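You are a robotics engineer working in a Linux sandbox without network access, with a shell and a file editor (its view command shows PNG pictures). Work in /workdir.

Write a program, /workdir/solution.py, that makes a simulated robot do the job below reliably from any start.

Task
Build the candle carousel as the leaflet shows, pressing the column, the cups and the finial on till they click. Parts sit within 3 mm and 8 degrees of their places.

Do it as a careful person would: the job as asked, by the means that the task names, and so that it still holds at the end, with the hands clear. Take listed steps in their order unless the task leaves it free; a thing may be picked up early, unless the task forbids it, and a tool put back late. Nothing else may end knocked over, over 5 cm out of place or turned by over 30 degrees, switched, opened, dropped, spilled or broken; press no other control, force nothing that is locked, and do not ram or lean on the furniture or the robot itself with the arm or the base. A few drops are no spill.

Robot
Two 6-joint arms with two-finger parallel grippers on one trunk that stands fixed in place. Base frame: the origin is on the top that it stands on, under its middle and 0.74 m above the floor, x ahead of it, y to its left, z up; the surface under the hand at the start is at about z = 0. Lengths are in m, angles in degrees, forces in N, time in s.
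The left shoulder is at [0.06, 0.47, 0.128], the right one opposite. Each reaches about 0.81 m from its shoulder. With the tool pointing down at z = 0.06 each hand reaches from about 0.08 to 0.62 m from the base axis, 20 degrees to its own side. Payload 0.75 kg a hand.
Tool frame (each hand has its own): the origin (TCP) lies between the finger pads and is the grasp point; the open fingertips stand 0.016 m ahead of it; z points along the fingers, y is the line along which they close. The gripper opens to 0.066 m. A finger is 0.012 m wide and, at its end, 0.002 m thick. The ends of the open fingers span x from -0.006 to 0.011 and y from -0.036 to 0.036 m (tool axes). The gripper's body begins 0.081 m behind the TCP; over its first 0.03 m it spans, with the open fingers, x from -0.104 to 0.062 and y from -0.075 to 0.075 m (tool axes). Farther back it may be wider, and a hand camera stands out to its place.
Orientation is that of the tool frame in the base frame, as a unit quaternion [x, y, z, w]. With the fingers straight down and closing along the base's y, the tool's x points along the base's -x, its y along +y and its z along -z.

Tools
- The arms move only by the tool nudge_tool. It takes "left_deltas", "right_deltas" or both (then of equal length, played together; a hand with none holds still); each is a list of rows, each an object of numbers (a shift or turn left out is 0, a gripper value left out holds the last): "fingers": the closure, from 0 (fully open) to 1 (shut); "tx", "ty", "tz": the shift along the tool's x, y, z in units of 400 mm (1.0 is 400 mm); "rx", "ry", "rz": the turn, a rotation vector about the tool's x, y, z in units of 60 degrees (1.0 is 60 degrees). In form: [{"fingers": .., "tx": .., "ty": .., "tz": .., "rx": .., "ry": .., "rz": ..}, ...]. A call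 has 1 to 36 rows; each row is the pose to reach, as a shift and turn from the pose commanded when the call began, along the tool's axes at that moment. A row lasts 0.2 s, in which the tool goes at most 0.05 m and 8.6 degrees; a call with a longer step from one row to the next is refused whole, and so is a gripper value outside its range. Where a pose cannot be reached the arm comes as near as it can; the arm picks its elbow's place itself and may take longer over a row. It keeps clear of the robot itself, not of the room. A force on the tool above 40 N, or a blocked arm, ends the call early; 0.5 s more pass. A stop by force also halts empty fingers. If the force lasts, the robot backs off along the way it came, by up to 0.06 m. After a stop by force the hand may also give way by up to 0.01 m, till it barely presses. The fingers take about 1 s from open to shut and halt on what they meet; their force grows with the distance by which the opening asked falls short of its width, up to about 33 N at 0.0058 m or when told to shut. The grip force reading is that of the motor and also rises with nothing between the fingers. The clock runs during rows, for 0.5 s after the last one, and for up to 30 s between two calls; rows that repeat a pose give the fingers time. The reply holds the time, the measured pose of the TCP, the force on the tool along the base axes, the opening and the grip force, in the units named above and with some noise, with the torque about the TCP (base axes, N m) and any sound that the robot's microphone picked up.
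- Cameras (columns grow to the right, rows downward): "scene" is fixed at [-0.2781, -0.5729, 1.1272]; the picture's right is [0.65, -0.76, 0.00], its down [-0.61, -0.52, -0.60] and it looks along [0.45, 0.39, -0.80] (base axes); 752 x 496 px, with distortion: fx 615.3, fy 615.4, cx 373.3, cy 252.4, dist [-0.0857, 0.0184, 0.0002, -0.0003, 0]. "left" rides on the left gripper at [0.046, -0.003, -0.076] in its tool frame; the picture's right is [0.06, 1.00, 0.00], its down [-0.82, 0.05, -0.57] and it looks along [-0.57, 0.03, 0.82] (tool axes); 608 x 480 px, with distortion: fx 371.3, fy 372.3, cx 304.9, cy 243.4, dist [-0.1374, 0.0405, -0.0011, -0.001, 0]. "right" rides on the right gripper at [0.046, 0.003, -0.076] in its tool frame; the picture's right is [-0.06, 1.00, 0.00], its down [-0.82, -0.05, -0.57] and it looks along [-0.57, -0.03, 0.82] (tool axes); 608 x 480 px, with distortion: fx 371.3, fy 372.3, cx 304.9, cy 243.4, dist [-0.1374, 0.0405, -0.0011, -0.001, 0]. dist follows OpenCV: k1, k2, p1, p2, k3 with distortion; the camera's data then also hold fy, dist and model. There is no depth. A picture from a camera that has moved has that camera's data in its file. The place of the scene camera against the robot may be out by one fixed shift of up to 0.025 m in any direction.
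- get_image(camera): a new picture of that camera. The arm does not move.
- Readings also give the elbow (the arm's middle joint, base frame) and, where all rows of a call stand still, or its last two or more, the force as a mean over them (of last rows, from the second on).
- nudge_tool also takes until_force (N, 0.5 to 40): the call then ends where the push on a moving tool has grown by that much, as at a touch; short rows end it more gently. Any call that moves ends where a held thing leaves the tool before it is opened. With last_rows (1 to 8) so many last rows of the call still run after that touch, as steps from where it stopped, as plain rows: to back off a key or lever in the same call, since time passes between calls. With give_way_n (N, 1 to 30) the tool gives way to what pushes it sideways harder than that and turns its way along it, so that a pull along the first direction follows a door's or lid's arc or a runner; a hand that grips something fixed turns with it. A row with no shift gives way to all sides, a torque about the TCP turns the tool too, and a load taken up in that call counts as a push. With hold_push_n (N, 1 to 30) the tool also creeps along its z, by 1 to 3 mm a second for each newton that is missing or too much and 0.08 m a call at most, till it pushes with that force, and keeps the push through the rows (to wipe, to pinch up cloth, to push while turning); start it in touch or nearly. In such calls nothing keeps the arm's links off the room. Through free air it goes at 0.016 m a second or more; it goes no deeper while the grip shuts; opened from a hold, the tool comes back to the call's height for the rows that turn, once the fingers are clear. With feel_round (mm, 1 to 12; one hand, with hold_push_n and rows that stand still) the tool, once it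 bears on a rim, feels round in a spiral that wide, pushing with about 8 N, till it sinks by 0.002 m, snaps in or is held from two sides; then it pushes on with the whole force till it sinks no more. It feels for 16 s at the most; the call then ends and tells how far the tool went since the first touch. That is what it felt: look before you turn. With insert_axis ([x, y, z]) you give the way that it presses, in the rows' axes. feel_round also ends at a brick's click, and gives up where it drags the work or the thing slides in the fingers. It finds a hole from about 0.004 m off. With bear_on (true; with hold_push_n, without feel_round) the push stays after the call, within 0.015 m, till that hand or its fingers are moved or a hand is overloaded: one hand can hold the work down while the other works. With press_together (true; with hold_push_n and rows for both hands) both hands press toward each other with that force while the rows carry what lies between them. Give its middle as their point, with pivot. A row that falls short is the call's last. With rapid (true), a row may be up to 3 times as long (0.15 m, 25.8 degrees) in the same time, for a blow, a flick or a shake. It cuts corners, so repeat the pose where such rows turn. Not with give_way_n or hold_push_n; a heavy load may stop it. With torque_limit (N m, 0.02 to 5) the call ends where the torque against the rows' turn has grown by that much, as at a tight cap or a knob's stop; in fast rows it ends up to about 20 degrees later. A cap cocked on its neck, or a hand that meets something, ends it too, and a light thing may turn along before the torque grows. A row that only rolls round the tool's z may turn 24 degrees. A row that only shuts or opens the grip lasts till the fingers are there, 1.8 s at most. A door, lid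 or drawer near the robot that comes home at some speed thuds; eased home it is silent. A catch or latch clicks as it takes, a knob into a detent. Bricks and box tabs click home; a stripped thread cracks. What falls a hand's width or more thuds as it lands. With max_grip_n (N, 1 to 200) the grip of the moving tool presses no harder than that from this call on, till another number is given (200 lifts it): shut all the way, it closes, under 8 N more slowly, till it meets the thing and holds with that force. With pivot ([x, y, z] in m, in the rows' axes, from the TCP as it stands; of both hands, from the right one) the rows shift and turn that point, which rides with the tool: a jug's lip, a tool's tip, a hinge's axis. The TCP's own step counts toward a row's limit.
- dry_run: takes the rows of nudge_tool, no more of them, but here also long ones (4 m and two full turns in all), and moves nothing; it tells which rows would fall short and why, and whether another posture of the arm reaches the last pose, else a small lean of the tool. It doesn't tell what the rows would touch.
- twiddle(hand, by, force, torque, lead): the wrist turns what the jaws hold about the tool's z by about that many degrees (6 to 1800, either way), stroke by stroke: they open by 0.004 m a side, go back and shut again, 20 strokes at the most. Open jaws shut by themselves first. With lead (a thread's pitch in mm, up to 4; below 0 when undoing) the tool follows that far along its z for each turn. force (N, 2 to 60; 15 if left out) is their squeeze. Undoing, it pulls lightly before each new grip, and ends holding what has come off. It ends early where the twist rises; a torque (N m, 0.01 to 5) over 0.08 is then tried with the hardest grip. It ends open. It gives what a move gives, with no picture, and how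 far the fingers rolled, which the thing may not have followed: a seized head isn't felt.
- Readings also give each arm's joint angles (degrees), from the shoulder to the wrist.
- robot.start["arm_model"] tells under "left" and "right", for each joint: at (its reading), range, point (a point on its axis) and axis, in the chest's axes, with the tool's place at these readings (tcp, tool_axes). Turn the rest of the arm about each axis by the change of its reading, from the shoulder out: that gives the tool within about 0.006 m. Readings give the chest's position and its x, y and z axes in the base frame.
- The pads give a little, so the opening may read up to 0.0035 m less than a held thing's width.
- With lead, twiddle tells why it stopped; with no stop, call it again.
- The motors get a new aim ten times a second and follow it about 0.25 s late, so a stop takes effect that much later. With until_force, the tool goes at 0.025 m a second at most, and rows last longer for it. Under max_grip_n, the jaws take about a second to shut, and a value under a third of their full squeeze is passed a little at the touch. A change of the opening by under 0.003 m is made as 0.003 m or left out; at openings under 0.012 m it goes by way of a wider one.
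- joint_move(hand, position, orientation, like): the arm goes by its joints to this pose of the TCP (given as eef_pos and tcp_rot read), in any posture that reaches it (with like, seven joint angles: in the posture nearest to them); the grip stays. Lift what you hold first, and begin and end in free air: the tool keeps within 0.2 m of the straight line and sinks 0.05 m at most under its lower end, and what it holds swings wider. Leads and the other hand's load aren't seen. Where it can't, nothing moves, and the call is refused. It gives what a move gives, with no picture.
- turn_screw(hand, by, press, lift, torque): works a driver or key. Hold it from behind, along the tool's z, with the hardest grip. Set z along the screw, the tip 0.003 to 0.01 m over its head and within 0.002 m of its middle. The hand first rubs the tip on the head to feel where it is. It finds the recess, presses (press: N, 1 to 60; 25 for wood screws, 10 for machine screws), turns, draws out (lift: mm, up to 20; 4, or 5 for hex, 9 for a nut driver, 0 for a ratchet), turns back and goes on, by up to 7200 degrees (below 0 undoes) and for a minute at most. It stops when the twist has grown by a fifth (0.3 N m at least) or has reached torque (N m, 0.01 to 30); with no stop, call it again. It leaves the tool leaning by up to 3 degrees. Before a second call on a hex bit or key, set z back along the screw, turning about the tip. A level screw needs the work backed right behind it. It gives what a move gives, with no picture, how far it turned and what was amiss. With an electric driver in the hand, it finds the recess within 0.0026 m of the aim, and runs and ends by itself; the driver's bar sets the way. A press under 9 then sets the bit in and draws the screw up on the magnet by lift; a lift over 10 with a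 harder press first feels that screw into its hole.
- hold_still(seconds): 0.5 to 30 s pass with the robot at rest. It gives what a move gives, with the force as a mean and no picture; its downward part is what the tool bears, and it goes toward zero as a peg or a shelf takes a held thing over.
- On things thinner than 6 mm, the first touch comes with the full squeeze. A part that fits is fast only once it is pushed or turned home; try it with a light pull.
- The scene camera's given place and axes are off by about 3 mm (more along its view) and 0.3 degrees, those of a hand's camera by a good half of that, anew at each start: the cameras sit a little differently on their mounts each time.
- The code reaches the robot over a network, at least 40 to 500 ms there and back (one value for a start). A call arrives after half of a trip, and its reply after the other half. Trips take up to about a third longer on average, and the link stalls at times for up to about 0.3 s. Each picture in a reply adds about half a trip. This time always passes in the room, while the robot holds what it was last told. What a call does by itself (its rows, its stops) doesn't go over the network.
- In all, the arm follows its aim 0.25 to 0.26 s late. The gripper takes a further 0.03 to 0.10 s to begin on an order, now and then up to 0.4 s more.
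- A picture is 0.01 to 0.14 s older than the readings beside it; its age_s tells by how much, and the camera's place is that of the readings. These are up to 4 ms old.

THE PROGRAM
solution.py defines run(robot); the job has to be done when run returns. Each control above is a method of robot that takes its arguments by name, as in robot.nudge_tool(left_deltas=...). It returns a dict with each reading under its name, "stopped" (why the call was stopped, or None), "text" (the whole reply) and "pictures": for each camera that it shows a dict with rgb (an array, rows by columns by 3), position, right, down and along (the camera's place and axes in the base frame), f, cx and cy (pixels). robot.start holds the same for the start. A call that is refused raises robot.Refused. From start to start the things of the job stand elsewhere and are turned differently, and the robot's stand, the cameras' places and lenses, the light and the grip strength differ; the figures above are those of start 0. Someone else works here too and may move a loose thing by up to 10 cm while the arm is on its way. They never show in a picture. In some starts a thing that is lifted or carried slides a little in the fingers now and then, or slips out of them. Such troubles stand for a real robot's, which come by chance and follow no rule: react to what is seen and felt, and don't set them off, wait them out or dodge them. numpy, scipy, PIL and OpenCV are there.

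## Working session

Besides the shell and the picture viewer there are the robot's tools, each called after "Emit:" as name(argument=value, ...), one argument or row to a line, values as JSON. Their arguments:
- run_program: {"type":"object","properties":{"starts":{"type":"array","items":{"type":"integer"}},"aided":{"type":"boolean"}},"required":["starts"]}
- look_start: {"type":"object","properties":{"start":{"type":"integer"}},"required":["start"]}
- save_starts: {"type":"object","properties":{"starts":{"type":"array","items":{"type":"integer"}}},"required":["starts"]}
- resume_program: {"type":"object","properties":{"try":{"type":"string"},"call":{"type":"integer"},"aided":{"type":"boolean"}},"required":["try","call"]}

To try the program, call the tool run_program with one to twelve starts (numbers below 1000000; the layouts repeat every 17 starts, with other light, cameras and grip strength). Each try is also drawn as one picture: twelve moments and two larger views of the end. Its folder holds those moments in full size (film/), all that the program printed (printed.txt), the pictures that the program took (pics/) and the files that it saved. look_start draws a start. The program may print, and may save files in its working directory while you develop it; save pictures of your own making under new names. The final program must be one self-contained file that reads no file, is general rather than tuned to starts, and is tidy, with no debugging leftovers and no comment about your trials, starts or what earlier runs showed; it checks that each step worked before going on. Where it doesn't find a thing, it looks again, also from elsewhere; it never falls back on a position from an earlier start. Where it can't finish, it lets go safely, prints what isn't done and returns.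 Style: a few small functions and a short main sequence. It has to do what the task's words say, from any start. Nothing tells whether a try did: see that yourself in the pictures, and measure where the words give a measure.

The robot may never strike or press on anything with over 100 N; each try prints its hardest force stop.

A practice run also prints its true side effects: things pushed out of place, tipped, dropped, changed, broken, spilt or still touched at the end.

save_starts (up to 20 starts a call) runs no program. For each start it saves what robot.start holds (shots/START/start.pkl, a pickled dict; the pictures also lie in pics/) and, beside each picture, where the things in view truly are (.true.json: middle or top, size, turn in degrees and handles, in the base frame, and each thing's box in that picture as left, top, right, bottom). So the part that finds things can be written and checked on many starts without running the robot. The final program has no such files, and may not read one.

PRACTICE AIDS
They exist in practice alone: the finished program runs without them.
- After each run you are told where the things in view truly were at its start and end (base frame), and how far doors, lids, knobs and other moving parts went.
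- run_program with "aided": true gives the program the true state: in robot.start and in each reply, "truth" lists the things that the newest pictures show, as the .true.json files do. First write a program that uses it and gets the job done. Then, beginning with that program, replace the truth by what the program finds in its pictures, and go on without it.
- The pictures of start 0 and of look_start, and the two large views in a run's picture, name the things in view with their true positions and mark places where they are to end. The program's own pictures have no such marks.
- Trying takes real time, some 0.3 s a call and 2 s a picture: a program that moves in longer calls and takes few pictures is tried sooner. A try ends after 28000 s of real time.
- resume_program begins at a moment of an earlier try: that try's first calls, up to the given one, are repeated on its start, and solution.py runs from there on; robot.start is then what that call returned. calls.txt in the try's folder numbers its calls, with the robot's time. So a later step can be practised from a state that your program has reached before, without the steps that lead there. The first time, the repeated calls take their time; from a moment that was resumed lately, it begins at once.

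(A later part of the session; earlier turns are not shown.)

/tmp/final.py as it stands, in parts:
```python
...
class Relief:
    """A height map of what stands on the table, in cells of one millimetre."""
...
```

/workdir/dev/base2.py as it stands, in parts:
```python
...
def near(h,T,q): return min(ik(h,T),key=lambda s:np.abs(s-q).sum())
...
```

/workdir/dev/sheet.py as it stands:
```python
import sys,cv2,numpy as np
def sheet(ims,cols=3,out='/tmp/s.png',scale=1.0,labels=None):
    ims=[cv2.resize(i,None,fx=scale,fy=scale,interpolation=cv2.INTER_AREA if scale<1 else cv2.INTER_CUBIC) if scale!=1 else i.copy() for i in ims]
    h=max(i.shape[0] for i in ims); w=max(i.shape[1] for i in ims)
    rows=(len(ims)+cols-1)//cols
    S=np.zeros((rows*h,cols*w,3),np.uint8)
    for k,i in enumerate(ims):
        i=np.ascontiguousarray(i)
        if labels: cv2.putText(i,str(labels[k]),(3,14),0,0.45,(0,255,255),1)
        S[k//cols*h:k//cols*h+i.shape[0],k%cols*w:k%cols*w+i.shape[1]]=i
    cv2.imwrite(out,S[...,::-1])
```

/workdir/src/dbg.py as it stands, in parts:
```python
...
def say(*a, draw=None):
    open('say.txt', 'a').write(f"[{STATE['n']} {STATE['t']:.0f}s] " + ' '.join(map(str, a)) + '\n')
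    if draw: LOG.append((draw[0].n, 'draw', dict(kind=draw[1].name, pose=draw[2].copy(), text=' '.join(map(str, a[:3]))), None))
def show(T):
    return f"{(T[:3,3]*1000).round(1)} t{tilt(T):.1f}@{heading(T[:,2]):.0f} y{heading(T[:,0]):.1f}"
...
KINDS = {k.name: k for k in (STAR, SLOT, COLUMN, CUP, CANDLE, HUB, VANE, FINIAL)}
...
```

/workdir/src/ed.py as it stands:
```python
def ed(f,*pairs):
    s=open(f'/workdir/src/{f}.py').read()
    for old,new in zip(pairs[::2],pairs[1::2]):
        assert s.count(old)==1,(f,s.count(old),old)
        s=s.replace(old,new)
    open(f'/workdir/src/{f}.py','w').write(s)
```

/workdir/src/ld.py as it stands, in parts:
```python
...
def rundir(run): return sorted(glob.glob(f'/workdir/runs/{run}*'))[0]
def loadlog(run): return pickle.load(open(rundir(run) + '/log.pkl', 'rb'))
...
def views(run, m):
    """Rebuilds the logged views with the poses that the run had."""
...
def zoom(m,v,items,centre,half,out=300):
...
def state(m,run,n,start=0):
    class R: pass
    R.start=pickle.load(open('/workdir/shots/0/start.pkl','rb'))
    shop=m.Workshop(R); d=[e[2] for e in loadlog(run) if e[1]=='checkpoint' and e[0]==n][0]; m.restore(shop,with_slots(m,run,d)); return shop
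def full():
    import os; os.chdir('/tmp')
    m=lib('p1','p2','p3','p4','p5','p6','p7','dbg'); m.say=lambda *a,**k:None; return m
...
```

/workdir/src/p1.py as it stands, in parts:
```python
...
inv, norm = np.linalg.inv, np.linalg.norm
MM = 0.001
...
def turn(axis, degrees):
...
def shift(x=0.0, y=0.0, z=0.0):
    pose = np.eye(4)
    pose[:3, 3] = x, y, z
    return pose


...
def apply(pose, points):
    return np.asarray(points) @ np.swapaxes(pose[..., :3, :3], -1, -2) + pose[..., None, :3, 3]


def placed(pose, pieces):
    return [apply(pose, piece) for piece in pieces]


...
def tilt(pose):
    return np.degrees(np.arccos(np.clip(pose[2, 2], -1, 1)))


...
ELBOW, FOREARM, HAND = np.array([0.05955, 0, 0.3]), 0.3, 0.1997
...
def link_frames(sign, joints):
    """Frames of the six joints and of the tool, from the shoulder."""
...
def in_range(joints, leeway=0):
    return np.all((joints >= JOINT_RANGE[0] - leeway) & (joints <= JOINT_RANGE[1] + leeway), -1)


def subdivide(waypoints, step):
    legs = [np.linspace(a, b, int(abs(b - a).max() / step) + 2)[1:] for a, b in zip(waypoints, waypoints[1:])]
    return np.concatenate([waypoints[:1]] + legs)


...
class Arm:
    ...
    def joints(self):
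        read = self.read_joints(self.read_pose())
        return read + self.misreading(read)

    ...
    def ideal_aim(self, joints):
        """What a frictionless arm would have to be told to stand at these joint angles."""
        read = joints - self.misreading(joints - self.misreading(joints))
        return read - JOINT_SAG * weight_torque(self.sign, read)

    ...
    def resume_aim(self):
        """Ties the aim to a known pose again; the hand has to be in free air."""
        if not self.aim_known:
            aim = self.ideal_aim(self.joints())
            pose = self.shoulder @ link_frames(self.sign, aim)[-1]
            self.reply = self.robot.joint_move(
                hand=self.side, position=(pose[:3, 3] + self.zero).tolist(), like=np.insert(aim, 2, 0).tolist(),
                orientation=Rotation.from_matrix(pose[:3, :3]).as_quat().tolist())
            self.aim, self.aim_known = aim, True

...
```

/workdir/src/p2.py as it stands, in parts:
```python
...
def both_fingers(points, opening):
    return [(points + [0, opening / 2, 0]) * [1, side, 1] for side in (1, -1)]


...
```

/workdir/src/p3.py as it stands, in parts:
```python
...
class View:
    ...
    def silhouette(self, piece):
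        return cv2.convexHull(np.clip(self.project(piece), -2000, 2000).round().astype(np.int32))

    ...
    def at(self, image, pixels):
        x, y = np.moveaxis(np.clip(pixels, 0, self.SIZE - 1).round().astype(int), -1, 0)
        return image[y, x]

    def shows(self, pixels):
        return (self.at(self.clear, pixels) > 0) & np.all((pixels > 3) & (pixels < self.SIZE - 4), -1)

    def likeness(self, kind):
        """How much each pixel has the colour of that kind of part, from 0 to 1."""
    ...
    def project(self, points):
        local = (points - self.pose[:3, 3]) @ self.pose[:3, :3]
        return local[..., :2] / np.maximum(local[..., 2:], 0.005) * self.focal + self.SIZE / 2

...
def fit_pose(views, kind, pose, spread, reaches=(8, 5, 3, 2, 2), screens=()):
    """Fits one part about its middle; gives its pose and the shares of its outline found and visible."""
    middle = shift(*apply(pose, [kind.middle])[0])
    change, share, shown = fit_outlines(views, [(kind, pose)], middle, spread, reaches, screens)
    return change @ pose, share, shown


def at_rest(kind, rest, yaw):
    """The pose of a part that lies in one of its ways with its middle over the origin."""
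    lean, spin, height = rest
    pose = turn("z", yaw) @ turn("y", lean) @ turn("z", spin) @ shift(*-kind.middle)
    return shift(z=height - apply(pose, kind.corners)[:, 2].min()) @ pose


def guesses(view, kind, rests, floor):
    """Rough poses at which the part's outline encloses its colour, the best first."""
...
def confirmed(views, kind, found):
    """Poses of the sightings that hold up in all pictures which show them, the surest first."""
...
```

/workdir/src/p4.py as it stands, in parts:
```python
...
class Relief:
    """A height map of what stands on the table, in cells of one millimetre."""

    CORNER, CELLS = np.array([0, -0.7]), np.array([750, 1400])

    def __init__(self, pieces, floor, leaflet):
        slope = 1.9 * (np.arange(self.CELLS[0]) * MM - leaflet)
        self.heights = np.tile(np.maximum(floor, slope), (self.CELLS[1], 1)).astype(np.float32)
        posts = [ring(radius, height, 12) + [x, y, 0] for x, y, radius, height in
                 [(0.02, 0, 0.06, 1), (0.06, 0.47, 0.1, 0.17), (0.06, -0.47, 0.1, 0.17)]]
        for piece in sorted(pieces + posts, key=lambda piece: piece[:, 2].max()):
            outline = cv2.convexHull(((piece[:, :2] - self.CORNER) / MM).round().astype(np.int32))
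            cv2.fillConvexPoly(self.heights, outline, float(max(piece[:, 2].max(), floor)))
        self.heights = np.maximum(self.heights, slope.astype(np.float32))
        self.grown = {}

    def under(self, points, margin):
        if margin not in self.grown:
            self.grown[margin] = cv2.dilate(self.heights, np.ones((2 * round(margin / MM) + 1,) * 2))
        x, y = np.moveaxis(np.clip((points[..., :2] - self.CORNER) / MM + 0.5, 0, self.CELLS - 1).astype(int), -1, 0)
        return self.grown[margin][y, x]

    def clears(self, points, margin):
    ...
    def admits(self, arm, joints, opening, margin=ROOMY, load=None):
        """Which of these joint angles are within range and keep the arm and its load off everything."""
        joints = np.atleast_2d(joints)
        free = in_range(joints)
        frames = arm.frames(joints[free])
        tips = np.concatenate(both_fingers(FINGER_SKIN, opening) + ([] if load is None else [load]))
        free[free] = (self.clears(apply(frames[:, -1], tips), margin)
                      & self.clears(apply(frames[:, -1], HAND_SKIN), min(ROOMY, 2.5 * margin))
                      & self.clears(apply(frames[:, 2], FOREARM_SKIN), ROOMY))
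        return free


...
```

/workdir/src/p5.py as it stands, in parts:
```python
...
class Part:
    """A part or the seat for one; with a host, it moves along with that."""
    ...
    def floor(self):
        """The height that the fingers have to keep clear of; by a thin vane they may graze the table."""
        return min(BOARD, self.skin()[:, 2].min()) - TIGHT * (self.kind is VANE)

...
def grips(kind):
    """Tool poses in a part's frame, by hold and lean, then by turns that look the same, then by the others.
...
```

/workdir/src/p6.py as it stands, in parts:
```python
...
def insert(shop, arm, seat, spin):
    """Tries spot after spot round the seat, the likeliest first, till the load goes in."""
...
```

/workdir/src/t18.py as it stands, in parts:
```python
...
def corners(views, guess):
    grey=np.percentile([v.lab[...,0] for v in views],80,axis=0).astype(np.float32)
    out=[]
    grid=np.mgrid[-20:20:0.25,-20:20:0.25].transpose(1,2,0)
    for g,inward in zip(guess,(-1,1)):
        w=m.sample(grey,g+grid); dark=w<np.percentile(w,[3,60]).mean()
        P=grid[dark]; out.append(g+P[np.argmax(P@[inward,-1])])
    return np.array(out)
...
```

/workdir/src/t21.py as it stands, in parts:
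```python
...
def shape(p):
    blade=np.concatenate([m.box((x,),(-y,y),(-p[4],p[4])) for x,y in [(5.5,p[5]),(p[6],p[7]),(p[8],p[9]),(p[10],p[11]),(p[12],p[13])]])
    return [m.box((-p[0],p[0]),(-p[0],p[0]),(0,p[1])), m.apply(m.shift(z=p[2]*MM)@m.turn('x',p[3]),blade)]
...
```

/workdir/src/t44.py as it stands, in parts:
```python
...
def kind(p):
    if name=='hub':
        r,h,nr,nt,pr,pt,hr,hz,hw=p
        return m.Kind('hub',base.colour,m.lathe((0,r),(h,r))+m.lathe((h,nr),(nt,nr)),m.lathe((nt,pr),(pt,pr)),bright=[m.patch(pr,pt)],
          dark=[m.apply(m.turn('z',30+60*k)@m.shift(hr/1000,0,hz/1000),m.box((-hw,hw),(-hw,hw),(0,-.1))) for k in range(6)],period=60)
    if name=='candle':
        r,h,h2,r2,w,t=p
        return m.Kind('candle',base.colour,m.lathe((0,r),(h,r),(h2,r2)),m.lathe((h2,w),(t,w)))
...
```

View /tmp/a.png

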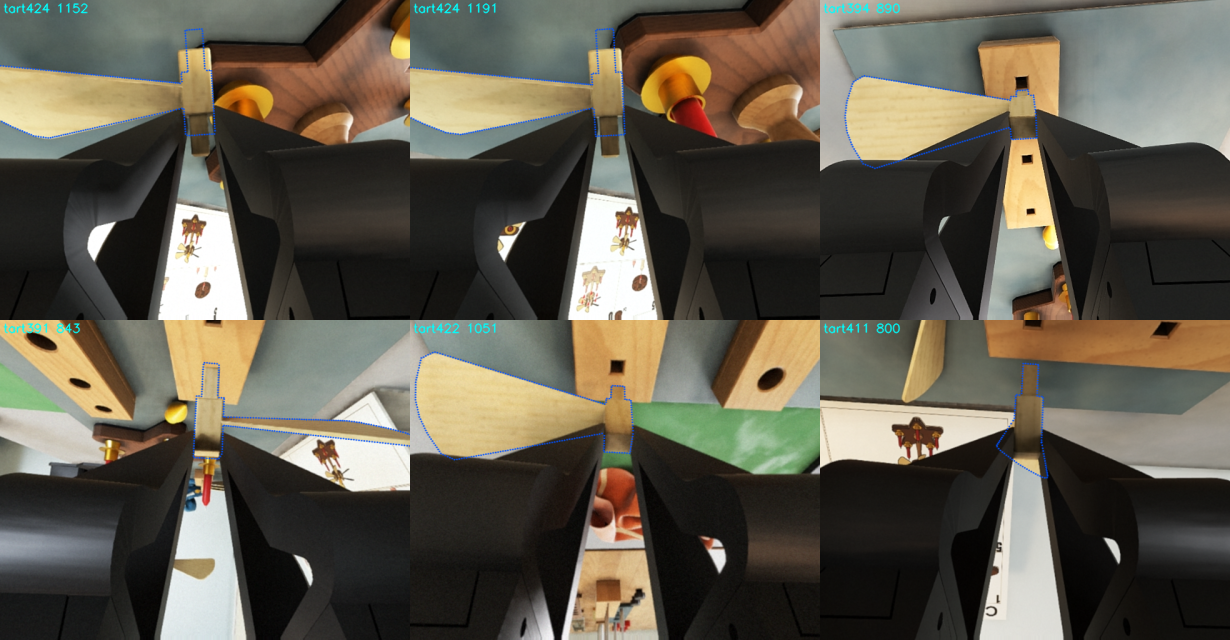

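```bash
cd /workdir/src; export OMP_NUM_THREADS=1; cat > t48.py <<'E'
from ld import *
m=full()
from scipy.spatial import ConvexHull, Delaunay
def com(k):
    lo,hi=k.corners.min(0),k.corners.max(0); P=np.random.default_rng(0).uniform(lo,hi,(400000,3)); ins=np.zeros(len(P),bool)
    for p in k.pieces:
        e=ConvexHull(p).equations; ins|=(P@e[:,:3].T+e[:,3]).max(1)<0
    return P[ins].mean(0)
for k in (m.VANE,):
    c=com(k); print(k.name,c*1000); H=ConvexHull(k.corners); seen=[]
    for eq in H.equations:
        n=eq[:3]
        if any(n@s>0.9999 for s in seen): continue
        seen.append(n); F=k.corners[abs(k.corners@n+eq[3])<1e-6]; u=np.cross(n,[1,.3,.2]); u/=np.linalg.norm(u); v=np.cross(n,u)
        h=ConvexHull(F@np.c_[u,v]); d=-(h.equations[:,:2]@(c@np.c_[u,v])+h.equations[:,2]).max()
        if d>0:
            up=-n; lean=np.degrees(np.arccos(up[2])); spin=np.degrees(np.arctan2(up[1],-up[0]))
            print(f'lean {lean:.0f} spin {spin:.0f} inside {d*1000:.1f} height {-(c@n+eq[3])*1000:.1f}', np.allclose((m.turn('y',lean)@m.turn('z',spin))[2,:3],up,atol=1e-3))
E
python t48.py; cat t46.py t45.py; ../sy 030_start418 1153 1420 'examine|host|down' | grep -v -E "^[0-9]+ search .*\] \[\]$" | head -40
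```

```text
vane [25.2  0.   7.9]
lean 90 spin 100 inside 5.6 height 10.8 True
lean 90 spin -100 inside 1.3 height 10.8 True
lean 81 spin -98 inside 0.5 height 10.9 True
lean 118 spin 90 inside 0.6 height 12.2 True
lean 146 spin 71 inside 0.4 height 12.0 True
lean 144 spin 72 inside 0.0 height 12.0 True
lean 90 spin -180 inside 5.6 height 30.8 True
lean 90 spin -0 inside 0.5 height 61.3 True
"""why can a dropped part not be taken? counts over random drops"""
from ld import *
m=full(); run,n,kind,seed,count=sys.argv[1],int(sys.argv[2]),m.KINDS[sys.argv[3]],int(sys.argv[4]),int(sys.argv[5]); rng=np.random.default_rng(seed)
shop=state(m,run,n); shop.stumbles=0; shop.loose=[p for p in shop.loose if p.kind is not kind or kind in (m.CANDLE,m.VANE)]
rel=shop.relief(floor=0); res=[]
im=np.clip(rel.heights*1500,0,200).astype(np.uint8); im=cv2.cvtColor(im,cv2.COLOR_GRAY2BGR)
for k in range(count):
    while True:
        x,y=shop.kit+rng.uniform([-.25,-.4],[.2,.4]); rest=kind.tumbles[rng.integers(len(kind.tumbles))]
        part=m.loose_part(kind,m.shift(x,y,.012 if x-shop.kit[0]>-.122 else 0)@m.at_rest(kind,rest,rng.uniform(0,360)))
        if rel.under(part.skin(),.001).max()<.005: break
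    relief,tools=shop.relief([part],part.floor()),part.pose@m.grips(kind)[0]; fin=np.isfinite(m.grips(kind)[1])[:,None]
    def ok(*a): return any(np.isfinite(np.where(fin,m.awkwardness(arm,relief,kind,tools,*a),np.inf)).any() for arm in shop.arms)
    r=0 if ok() else 1 if ok(m.SLACK/2,0) else 2
    res.append(r); p=((part.middle()[:2]-rel.CORNER)*1000).astype(int); col=[(0,200,0),(0,220,255),(0,0,255)][r]
    cv2.circle(im,tuple(p.tolist()),5,col,-1); d=part.pose[:2,0 if kind is m.VANE else 2]*22; cv2.line(im,tuple(p.tolist()),tuple((p+d).astype(int).tolist()),col,2)
print(kind.name,np.bincount(res))
cv2.imwrite(f'/tmp/d_{kind.name}.png',cv2.resize(np.rot90(im[200:1250,:600][::-1].copy(),1).copy(),(630,360),interpolation=cv2.INTER_AREA))
"""t45 run n kind seed count: recovery of a part dropped anywhere, by the planner alone"""
from ld import *
import time,os
m=full(); run,n,kind,seed,count=sys.argv[1],int(sys.argv[2]),m.KINDS[sys.argv[3]],int(sys.argv[4]),int(sys.argv[5]); rng=np.random.default_rng(seed)
def move(shop,part,place,a,g):
    global line
    shop.loose.remove(part); line+=f" {'LR'[a]}{np.degrees(np.arctan2(-g[2,0],-g[2,2])):.0f}"
    if place in sum(shop.steps,[]): shop.built.append(place)
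    else: shop.loose.append(m.Part(part.kind,place.pose)); line+=f'>t{m.tilt(place.pose):.0f}'
def turn_fan(shop,hub,angle):
    global line
    hub.offset=hub.offset@m.turn('z',np.clip(angle,-60,60)); line+=f' TURN{angle}'
def shove(shop,p):
    global line
    arm,a,b=m.best_shove(shop,p); d=(b-a)[:3,3]; line+=f' shove{(d*1000).round()[:2]}t{180-m.tilt(a):.0f}'
    p.pose=m.shift(*p.middle()+d*.75)@m.turn('z',rng.uniform(-20,20))@m.shift(*-p.middle())@p.pose
m.move,m.turn_fan,m.shove=move,turn_fan,shove
good=0
for k in range(count):
    shop=state(m,run,n); shop.stumbles=0
    seats=shop.free([s for s in sum(shop.steps,[]) if s.kind is kind]); seats=[seats[i] for i in rng.permutation(len(seats))]
    shop.loose=[p for p in shop.loose if p.kind is not kind]; shop.built+=seats[1:]
    rel=shop.relief(floor=0)
    while True:
        x,y=shop.kit+rng.uniform([-.2,-.35],[.19,.35]); rest=kind.tumbles[rng.integers(len(kind.tumbles))]
        part=m.loose_part(kind,m.shift(x,y,.012 if x-shop.kit[0]>-.122 else 0)@m.at_rest(kind,rest,rng.uniform(0,360)))
        if rel.under(part.skin(),.002).max()<.005 and (not os.environ.get('HARD') or np.isinf(m.grip_costs(shop,part).min())): break
    shop.loose.append(part); line=f'{(part.middle()[:2]*1000).round()} t{m.tilt(part.pose):.0f}@{m.heading(part.pose[:,2]):.0f}:'; t=time.time()
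    for step in range(16):
        try: m.advance(shop,seats[:1])
        except m.Setback as e: line+='!'+('x' if 'get at' in str(e) else ''); shop.stumbles+=1
        if seats[0] in shop.built or shop.stumbles>=10: break
    ok=seats[0] in shop.built; good+=ok; print(line,'OK' if ok else 'FAIL',f'{time.time()-t:.0f}s',flush=True)
print(good,'of',count)
1153 SETBACK dropped vane
1319 SETBACK no vane is to be seen
1361 search [0.4 -0.2 0] 0 [] ['[435 -112 17] t91@-121 y-31']
1361 detour inf 101 0
1361 SHOVE vane right [435 -112 17] t91@-121 y-31 tool [436 -91 33] t165@120 y120 [33 -59 0]
1370 SETBACK a vane lay where no hand could take it
1400 search [0.4 -0.3 0] 0 [] ['[433 -122 18] t90@-127 y-37']
1400 detour inf 101 0
1400 SHOVE vane right [433 -122 18] t90@-127 y-37 tool [432 -95 35] t180@30 y-150 [23 -44 0]
1408 SETBACK a vane lay where no hand could take it
```

```bash
cd /workdir; export OMP_NUM_THREADS=1; python - <<'E'
import cv2,numpy as np,glob
ims=[]
for s in (415,416,418,420,422,424):
    im=cv2.imread(f'runs/030_start{s}/film.png'); print(im.shape)
    f=sorted(glob.glob(f'runs/030_start{s}/film/*'))[-1]; x=cv2.imread(f); ims.append(x); print(x.shape)
h,w=ims[0].shape[:2]
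ims=[cv2.resize(x,(640,int(640*h/w)),interpolation=cv2.INTER_AREA) for x in ims]
cv2.imwrite('/tmp/b.png',np.vstack([np.hstack(ims[i:i+2]) for i in (0,2,4)]))
E
```

```text
(1000, 1280, 3)
(400, 640, 3)
(1000, 1280, 3)
(400, 640, 3)
(1000, 1280, 3)
(400, 640, 3)
(1000, 1280, 3)
(400, 640, 3)
(1000, 1280, 3)
(400, 640, 3)
(1000, 1280, 3)
(400, 640, 3)
```

View /tmp/b.png

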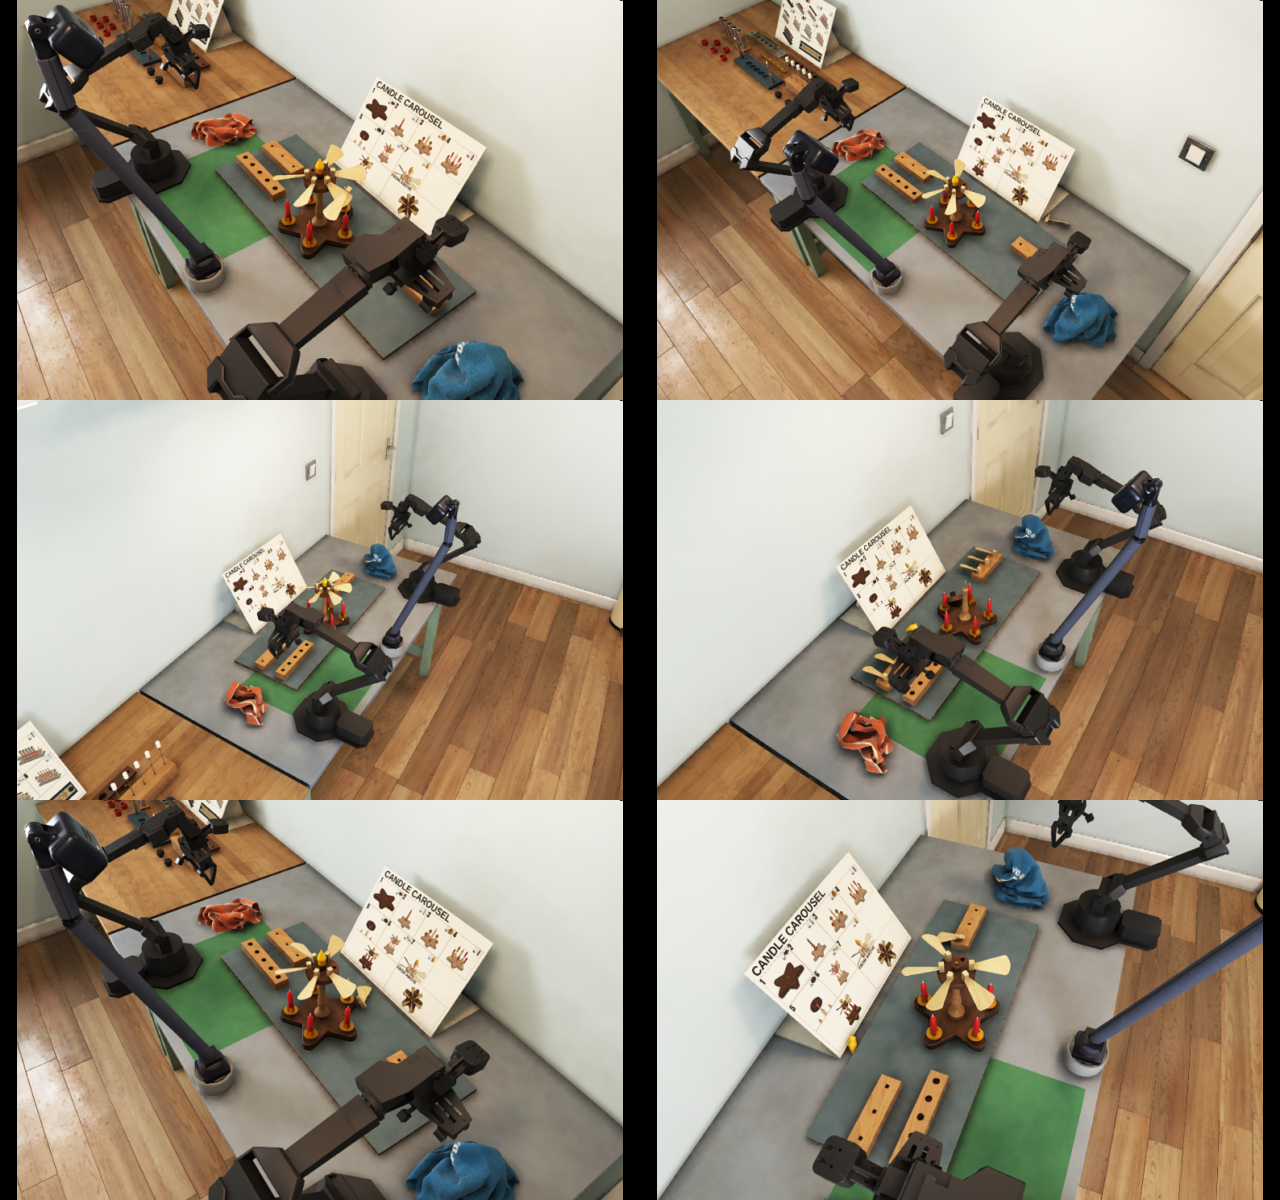

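```bash
cd /workdir/src; export OMP_NUM_THREADS=1; mkdir -p ../bak30; cp p[1-7].py ../bak30/; cat ed.py; ../sy 030_start422 1150 1166 | head -3; for k in vane finial; do python t46.py 030_start422 1173 $k 1 300 2>&1 | tail -1; done; grep -E "checkpoint" ../runs/030_start422/say.txt | tail -22 | cut -d' ' -f1 | tr '\n' ' '
```

```text
def ed(f,*pairs):
    s=open(f'/workdir/src/{f}.py').read()
    for old,new in zip(pairs[::2],pairs[1::2]):
        assert s.count(old)==1,(f,s.count(old),old)
        s=s.replace(old,new)
    open(f'/workdir/src/{f}.py','w').write(s)
1150  down 17 0 [-0.7 0.6 6.5] [2.9, -5.6, 2.5]
1151  down 20 0 [-0.7 1.8 3.1] [3.6, -6.0, 2.8]
1152  down 22 0 [-1.3 2.7 0.6] [4.9, -7.4, 1.6]
IndexError: list index out of range
IndexError: list index out of range
[1028 [1083 [1125 [1163 [1163 [1174 [1184 [1209 [1217 [1245 [1255 [1281 [1291 [1315 [1324 [1535 [1535 [1570 [1592 [1605 [1636 [1664 
```

```bash
cd /workdir/src; export OMP_NUM_THREADS=1; for k in vane finial; do python t46.py 030_start422 1174 $k 1 300 2>&1 | tail -1; cp /tmp/d_$k.png /tmp/d0_$k.png; done
python - <<'E'
from ed import ed
ed('p4','''    """A height map of what stands on the table, in cells of one millimetre."""

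    CORNER, CELLS = np.array([0, -0.7]), np.array([750, 1400])
''','''    """Height maps of what stands on the table, without the fan and with it, in cells of one millimetre."""

    CORNER, CELLS, FAN = np.array([0, -0.7]), np.array([750, 1400]), 0.175
''','''        self.heights = np.tile(np.maximum(floor, slope), (self.CELLS[1], 1)).astype(np.float32)
''','''        self.heights = np.full((2, *self.CELLS[::-1]), floor, np.float32)
''','''            cv2.fillConvexPoly(self.heights, outline, float(max(piece[:, 2].max(), floor)))
''','''            for heights in self.heights[int(piece[:, 2].min() > self.FAN):]:
                cv2.fillConvexPoly(heights, outline, float(max(piece[:, 2].max(), floor)))
''','''            self.grown[margin] = cv2.dilate(self.heights, np.ones((2 * round(margin / MM) + 1,) * 2))
''','''            kernel = np.ones((2 * round(margin / MM) + 1,) * 2)
            self.grown[margin] = np.array([cv2.dilate(heights, kernel) for heights in self.heights])
''','''        return self.grown[margin][y, x]
''','''        return self.grown[margin][(points[..., 2] > self.FAN - margin).astype(int), y, x]
''','''        free = in_range(joints)
''','''        free = in_range(joints) & (wrist_ahead(joints) > 0.05)
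''')
ed('p1','''def subdivide(''','''def wrist_ahead(joints):
    """How far the wrist is ahead of the first joint's axis, near which the arm cannot be steered."""
    shoulder, forearm = np.radians([joints[..., 1], joints[..., 1] + joints[..., 2]])
    return ELBOW[0] * np.cos(shoulder) + ELBOW[2] * np.sin(shoulder) + FOREARM * np.sin(forearm)


def subdivide(''','''        if not self.aim_known:
            aim = self.ideal_aim(self.joints())
            pose = self.shoulder @ link_frames(self.sign, aim)[-1]
            self.reply''','''        if self.aim_known:
            return
        aim = self.ideal_aim(self.joints())
        pose = self.shoulder @ link_frames(self.sign, aim)[-1]
        with contextlib.suppress(self.robot.Refused):
            self.reply''')
E
sed -i 's/rel.heights\*1500/rel.heights[1]*1500/' t46.py
for k in vane finial; do python t46.py 030_start422 1174 $k 1 300 2>&1 | tail -1; done; python - <<'E'
import cv2,numpy as np
r=lambda f:cv2.imread(f'/tmp/{f}.png')
cv2.imwrite('/tmp/b.png',np.vstack([np.hstack([r('d0_'+k),r('d_'+k)]) for k in('vane','finial')]))
E
```

```text
vane [189  19  92]
finial [261  20  19]
vane [190  27  83]
finial [264  19  17]
```

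View /tmp/b.png

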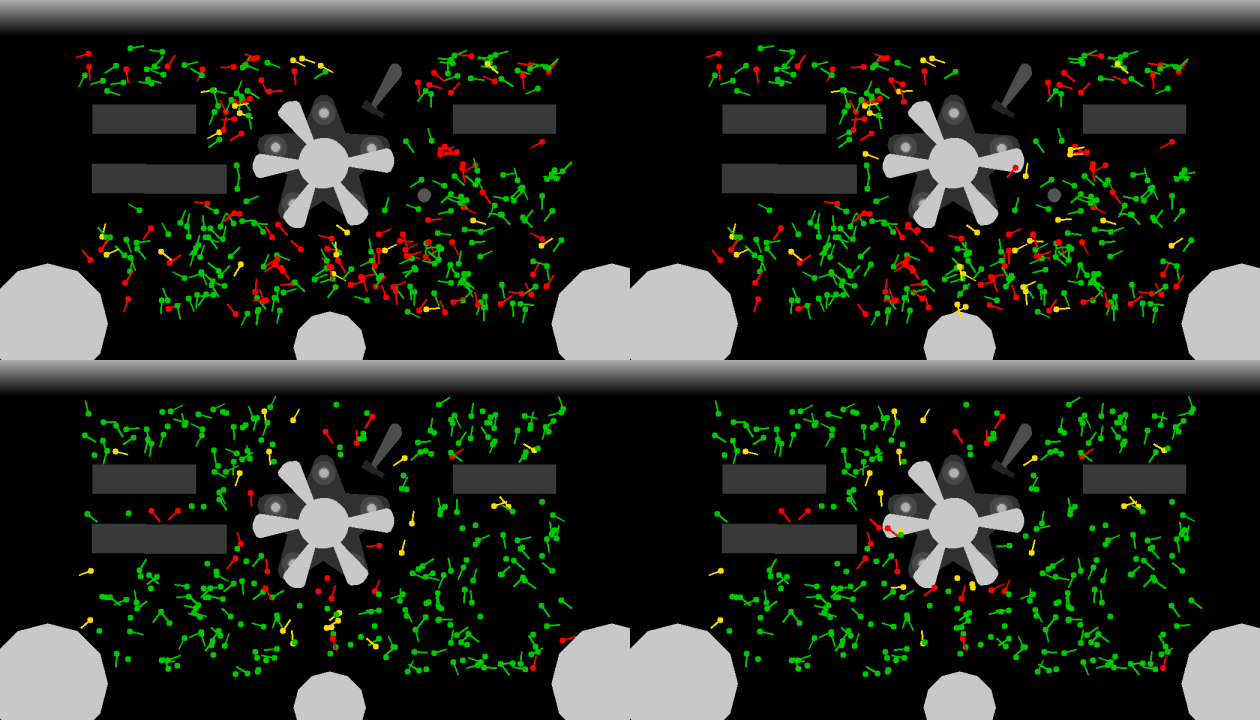

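```bash
cd /workdir/src; export OMP_NUM_THREADS=1; cat > t49.py <<'E'
from ld import *
m=full(); kind=m.VANE; rng=np.random.default_rng(0)
shop=state(m,'030_start422',1174); shop.stumbles=0; shop.loose=[]
T,R=m.grips(kind); print(T.shape,R.shape)
for rest in kind.tumbles+((146,71,0),(118,90,0)):
    P=m.shift(.3,-.3,.012)@m.at_rest(kind,rest,0); print(rest,m.show(P))
    tools=P@T; part=m.Part(kind,P); rel=m.Relief([],part.floor(),5)
    tips=np.concatenate(m.both_fingers(m.FINGER_SKIN,.025))
    for i,j in np.ndindex(tools.shape[0],tools.shape[2]):
        t=tools[i,0,j]
        if np.isfinite(R[i,j]) and abs(t[2,1])<.35 and t[2,2]<-.5:
            low=m.apply(t,tips)[:,2].min(); hand=m.apply(t,m.HAND_SKIN)[:,2].min(); g=T[i,0,j]
            print('  spin',j*90,'lean',round(np.degrees(np.arctan2(-(m.turn('z',-90*j)@g)[0,2],-g[2,2]))),'tilt',round(180-m.tilt(t)),'tips',round((low-.012)*1000,1),'hand',round(hand*1000),end=';')
    print()
E
python t49.py
```

```text
(52, 1, 4, 4, 4) (52, 4)
(90, 100, 0) [ 290.5 -339.8   18.5] t90.0@0 y90.0
  spin 270 lean -45 tilt 46 tips -3.6 hand 14;  spin 90 lean 75 tilt 18 tips -2.2 hand 78;  spin 90 lean 68 tilt 24 tips -2.7 hand 69;  spin 270 lean -60 tilt 31 tips -3.2 hand 52;  spin 90 lean 60 tilt 31 tips -3.1 hand 56;  spin 270 lean -68 tilt 24 tips -2.7 hand 72;  spin 270 lean -75 tilt 18 tips -2.3 hand 79;  spin 90 lean 45 tilt 46 tips -3.5 hand 32;  spin 270 lean -45 tilt 46 tips -0.8 hand 17;  spin 90 lean 75 tilt 18 tips 1.6 hand 82;  spin 90 lean 68 tilt 24 tips 1.0 hand 72;  spin 270 lean -60 tilt 31 tips 0.3 hand 56;  spin 90 lean 60 tilt 31 tips 0.3 hand 60;  spin 270 lean -68 tilt 24 tips 0.9 hand 76;  spin 270 lean -75 tilt 18 tips 1.5 hand 83;  spin 90 lean 45 tilt 46 tips -0.7 hand 34;
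(90, -100, 0) [ 290.5 -260.2   18.5] t90.0@0 y-90.0
  spin 270 lean 105 tilt 18 tips -2.3 hand 79;  spin 270 lean 90 tilt 10 tips -1.0 hand 87;  spin 90 lean -45 tilt 46 tips -3.6 hand 14;  spin 270 lean 75 tilt 18 tips -2.2 hand 78;  spin 270 lean 68 tilt 24 tips -2.7 hand 69;  spin 90 lean -60 tilt 31 tips -3.2 hand 52;  spin 270 lean 60 tilt 31 tips -3.1 hand 56;  spin 90 lean -68 tilt 24 tips -2.7 hand 72;  spin 90 lean -75 tilt 18 tips -2.3 hand 79;  spin 270 lean 45 tilt 46 tips -3.5 hand 32;  spin 90 lean -90 tilt 10 tips -1.0 hand 87;  spin 90 lean -105 tilt 18 tips -2.2 hand 78;  spin 270 lean 105 tilt 18 tips 1.5 hand 83;  spin 270 lean 90 tilt 10 tips 3.0 hand 91;  spin 90 lean -45 tilt 46 tips -0.8 hand 17;  spin 270 lean 75 tilt 18 tips 1.6 hand 82;  spin 270 lean 68 tilt 24 tips 1.0 hand 72;  spin 90 lean -60 tilt 31 tips 0.3 hand 56;  spin 270 lean 60 tilt 31 tips 0.3 hand 60;  spin 90 lean -68 tilt 24 tips 0.9 hand 76;  spin 90 lean -75 tilt 18 tips 1.5 hand 83;  spin 270 lean 45 tilt 46 tips -0.7 hand 34;  spin 90 lean -90 tilt 10 tips 3.0 hand 91;  spin 90 lean -105 tilt 18 tips 1.6 hand 82;
(146, 71, 0) [ 305.6 -338.2   35.1] t146.0@0 y105.9

(118, 90, 0) [ 291.6 -340.4   28. ] t118.0@0 y90.0
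  spin 90 lean 75 tilt 43 tips -0.7 hand 38;  spin 90 lean 68 tilt 50 tips -0.8 hand 26;  spin 270 lean -60 tilt 58 tips -0.7 hand -15;  spin 90 lean 60 tilt 58 tips -0.7 hand 12;  spin 270 lean -68 tilt 50 tips -0.8 hand 6;  spin 270 lean -75 tilt 43 tips -0.8 hand 24;  spin 90 lean 75 tilt 43 tips 2.4 hand 41;  spin 90 lean 68 tilt 50 tips 2.0 hand 28;  spin 270 lean -60 tilt 58 tips 1.6 hand -13;  spin 90 lean 60 tilt 58 tips 1.7 hand 14;  spin 270 lean -68 tilt 50 tips 2.0 hand 9;  spin 270 lean -75 tilt 43 tips 2.4 hand 27;
```

```bash
cd /workdir/src; export OMP_NUM_THREADS=1; cat > t50.py <<'E'
"""t50 run from to kind x y z: what the search views make of a part near this point"""
from ld import *
m=full(); run,a,b,kind=sys.argv[1],int(sys.argv[2]),int(sys.argv[3]),m.KINDS[sys.argv[4]]; P=np.array(sys.argv[5:8],float)/1000
V=views(run,m); ns=[int(l[1:].split()[0]) for l in open(rundir(run)+'/say.txt') if '] search' in l]; ims=[]; vs=[]; found=[]
for n in [n for n in ns if a<=n<=b]:
    v=V.n(n)
    if not v.shows(v.project(P)): continue
    vs.append(v); near=lambda p:np.linalg.norm(m.apply(p,[kind.middle])[0,:2]-P[:2])<.04; out=[]; best=[]
    for floor in (.009,.035):
        G=m.guesses(v,kind,kind.tumbles+getattr(kind,'leans',()),floor)
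        for i,(s,g) in enumerate(G):
            if near(g):
                pose,share,shown=m.fit_pose([v],kind,g,m.UNKNOWN); out.append(f'#{i} {s:.2f}>{share:.2f}/{shown:.2f} t{m.tilt(pose):.0f}'); best.append((share*shown,pose))
                if i<14 and share>.6 and shown>.5: found.append((share*shown+.3*s,pose))
    print(n,out[:6],[m.show(p) for p in m.confirmed(vs,kind,found)],flush=True)
    im=zoom(m,v,[(kind,max(best,key=lambda x:x[0])[1])] if best else [],P,.07,210); cv2.putText(im,str(n),(3,12),0,.4,(0,255,255)); ims.append(im)
    if len(ims)==12: break
ims+=[ims[0]*0]*(-len(ims)%6)
cv2.imwrite('/tmp/a.png',np.vstack([np.hstack(ims[i:i+6]) for i in range(0,len(ims),6)])[...,::-1])
E
python t50.py 030_start418 1153 1319 vane 465 -135 20
```

```text
1174 [] []
1176 [] []
1178 [] []
1180 [] []
1225 [] []
1227 [] []
1229 [] []
1233 [] []
1274 [] []
1279 [] []
1286 [] []
1291 [] []
```

View /tmp/a.png

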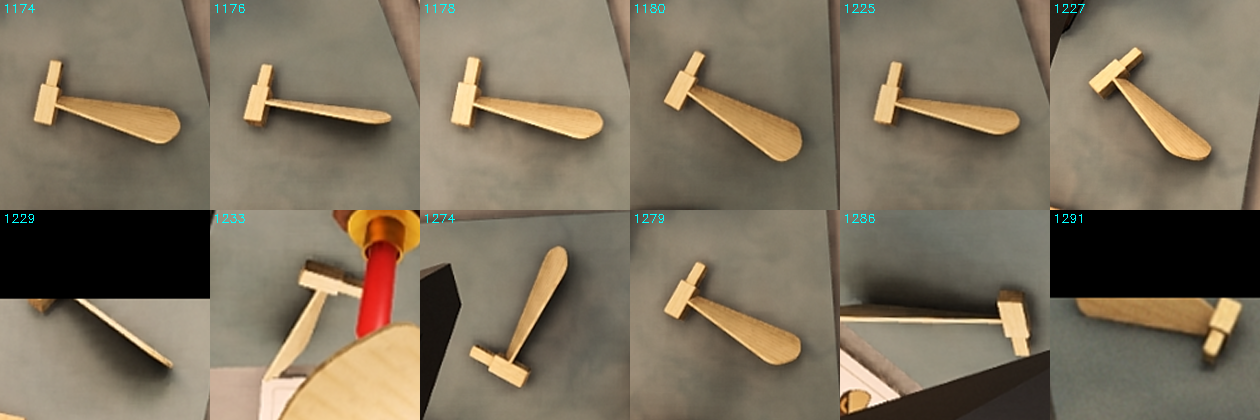

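```bash
cd /workdir/src; export OMP_NUM_THREADS=1; cat > /tmp/q.py <<'E'
import sys; sys.path.insert(0,'/workdir/src')
from ld import *
m=full()
# colours of lying parts in close views, from the logged refits
import collections
out=collections.defaultdict(list)
for d in sorted(glob.glob('/workdir/runs/030*')):
    run=d.split('/')[-1]; L=loadlog(run); V=views(run,m)
    for e in L:
        if e[1]=='draw' and e[2]['text'].startswith('refit') and float(e[2]['text'].split()[2])>.75 and (e[2]['kind']!='vane' or m.tilt(e[2]['pose'])>20) and e[2]['kind'] in('vane','finial','column','hub','cup'):
            v=V.n(e[0]); k=m.KINDS[e[2]['kind']]; mask=np.zeros(v.clear.shape,np.uint8)
            for p in m.placed(e[2]['pose'],k.body): cv2.fillConvexPoly(mask,v.silhouette(p),1)
            mask=(cv2.erode(mask,np.ones((3,3)))>0)&(v.clear>0)
            if mask.sum()>50: out[k.name].append((*np.median(v.hsv[mask],0),v.likeness(k)[mask].mean(),int(run[-3:])))
for k,r in out.items():
    r=np.array(r); print(k,len(r),m.KINDS[k].colour); print(np.percentile(r[:,:4],[0,10,50,90,100],axis=0).T)
V=views('030_start418',m)
for n in (1174,1176,1180):
    v=V.n(n); print([v.at(v.hsv,v.project(np.array(p))) for p in ([.49,-.145,.025],[.44,-.12,.02],[.47,-.09,.012],[.443,-.26,.04])])
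E
python /tmp/q.py
```

```text
column 27 (25, 41, 0.42, 0.85, 0.3)
[[23.9 25.2 26.7 28.1 29.8]
 [ 0.6  0.6  0.7  0.7  0.7]
 [ 0.4  0.5  0.6  0.7  0.8]
 [ 0.4  0.6  0.7  0.8  0.9]]
finial 50 (41, 62, 0.5, 1, 0.5)
[[30.6 35.4 41.9 48.7 55.8]
 [ 0.7  0.8  0.9  0.9  0.9]
 [ 0.6  0.7  0.9  1.   1. ]
 [ 0.   0.1  0.6  0.8  0.9]]
cup 106 (15, 65, 0.55, 1, 0.2)
[[29.6 31.3 34.9 42.5 51.4]
 [ 0.6  0.8  0.9  0.9  0.9]
 [ 0.4  0.6  0.8  0.9  1. ]
 [ 0.5  0.7  0.9  1.   1. ]]
hub 20 (10, 27, 0.4, 1, 0.12)
[[18.9 20.  20.7 21.4 22.7]
 [ 0.6  0.6  0.6  0.6  0.7]
 [ 0.2  0.3  0.3  0.5  0.6]
 [ 0.8  0.8  0.9  0.9  0.9]]
vane 18 (38, 65, 0.15, 0.52, 0.6)
[[31.4 34.7 42.2 45.2 49.7]
 [ 0.2  0.3  0.4  0.5  0.6]
 [ 0.3  0.3  0.9  1.   1. ]
 [ 0.   0.2  0.7  0.9  1. ]]
[array([33.4,  0.6,  0.7], dtype=float32), array([28.9,  0.6,  0.4], dtype=float32), array([40.7,  0.2,  0.5], dtype=float32), array([60. ,  0.1,  0.2], dtype=float32)]
[array([41.5,  0.2,  0.4], dtype=float32), array([28.8,  0.5,  0.4], dtype=float32), array([45. ,  0.2,  0.5], dtype=float32), array([36.7,  0.2,  0.3], dtype=float32)]
[array([32.7,  0.6,  0.7], dtype=float32), array([29.4,  0.6,  0.3], dtype=float32), array([42.2,  0.2,  0.5], dtype=float32), array([60. ,  0.1,  0.2], dtype=float32)]
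```

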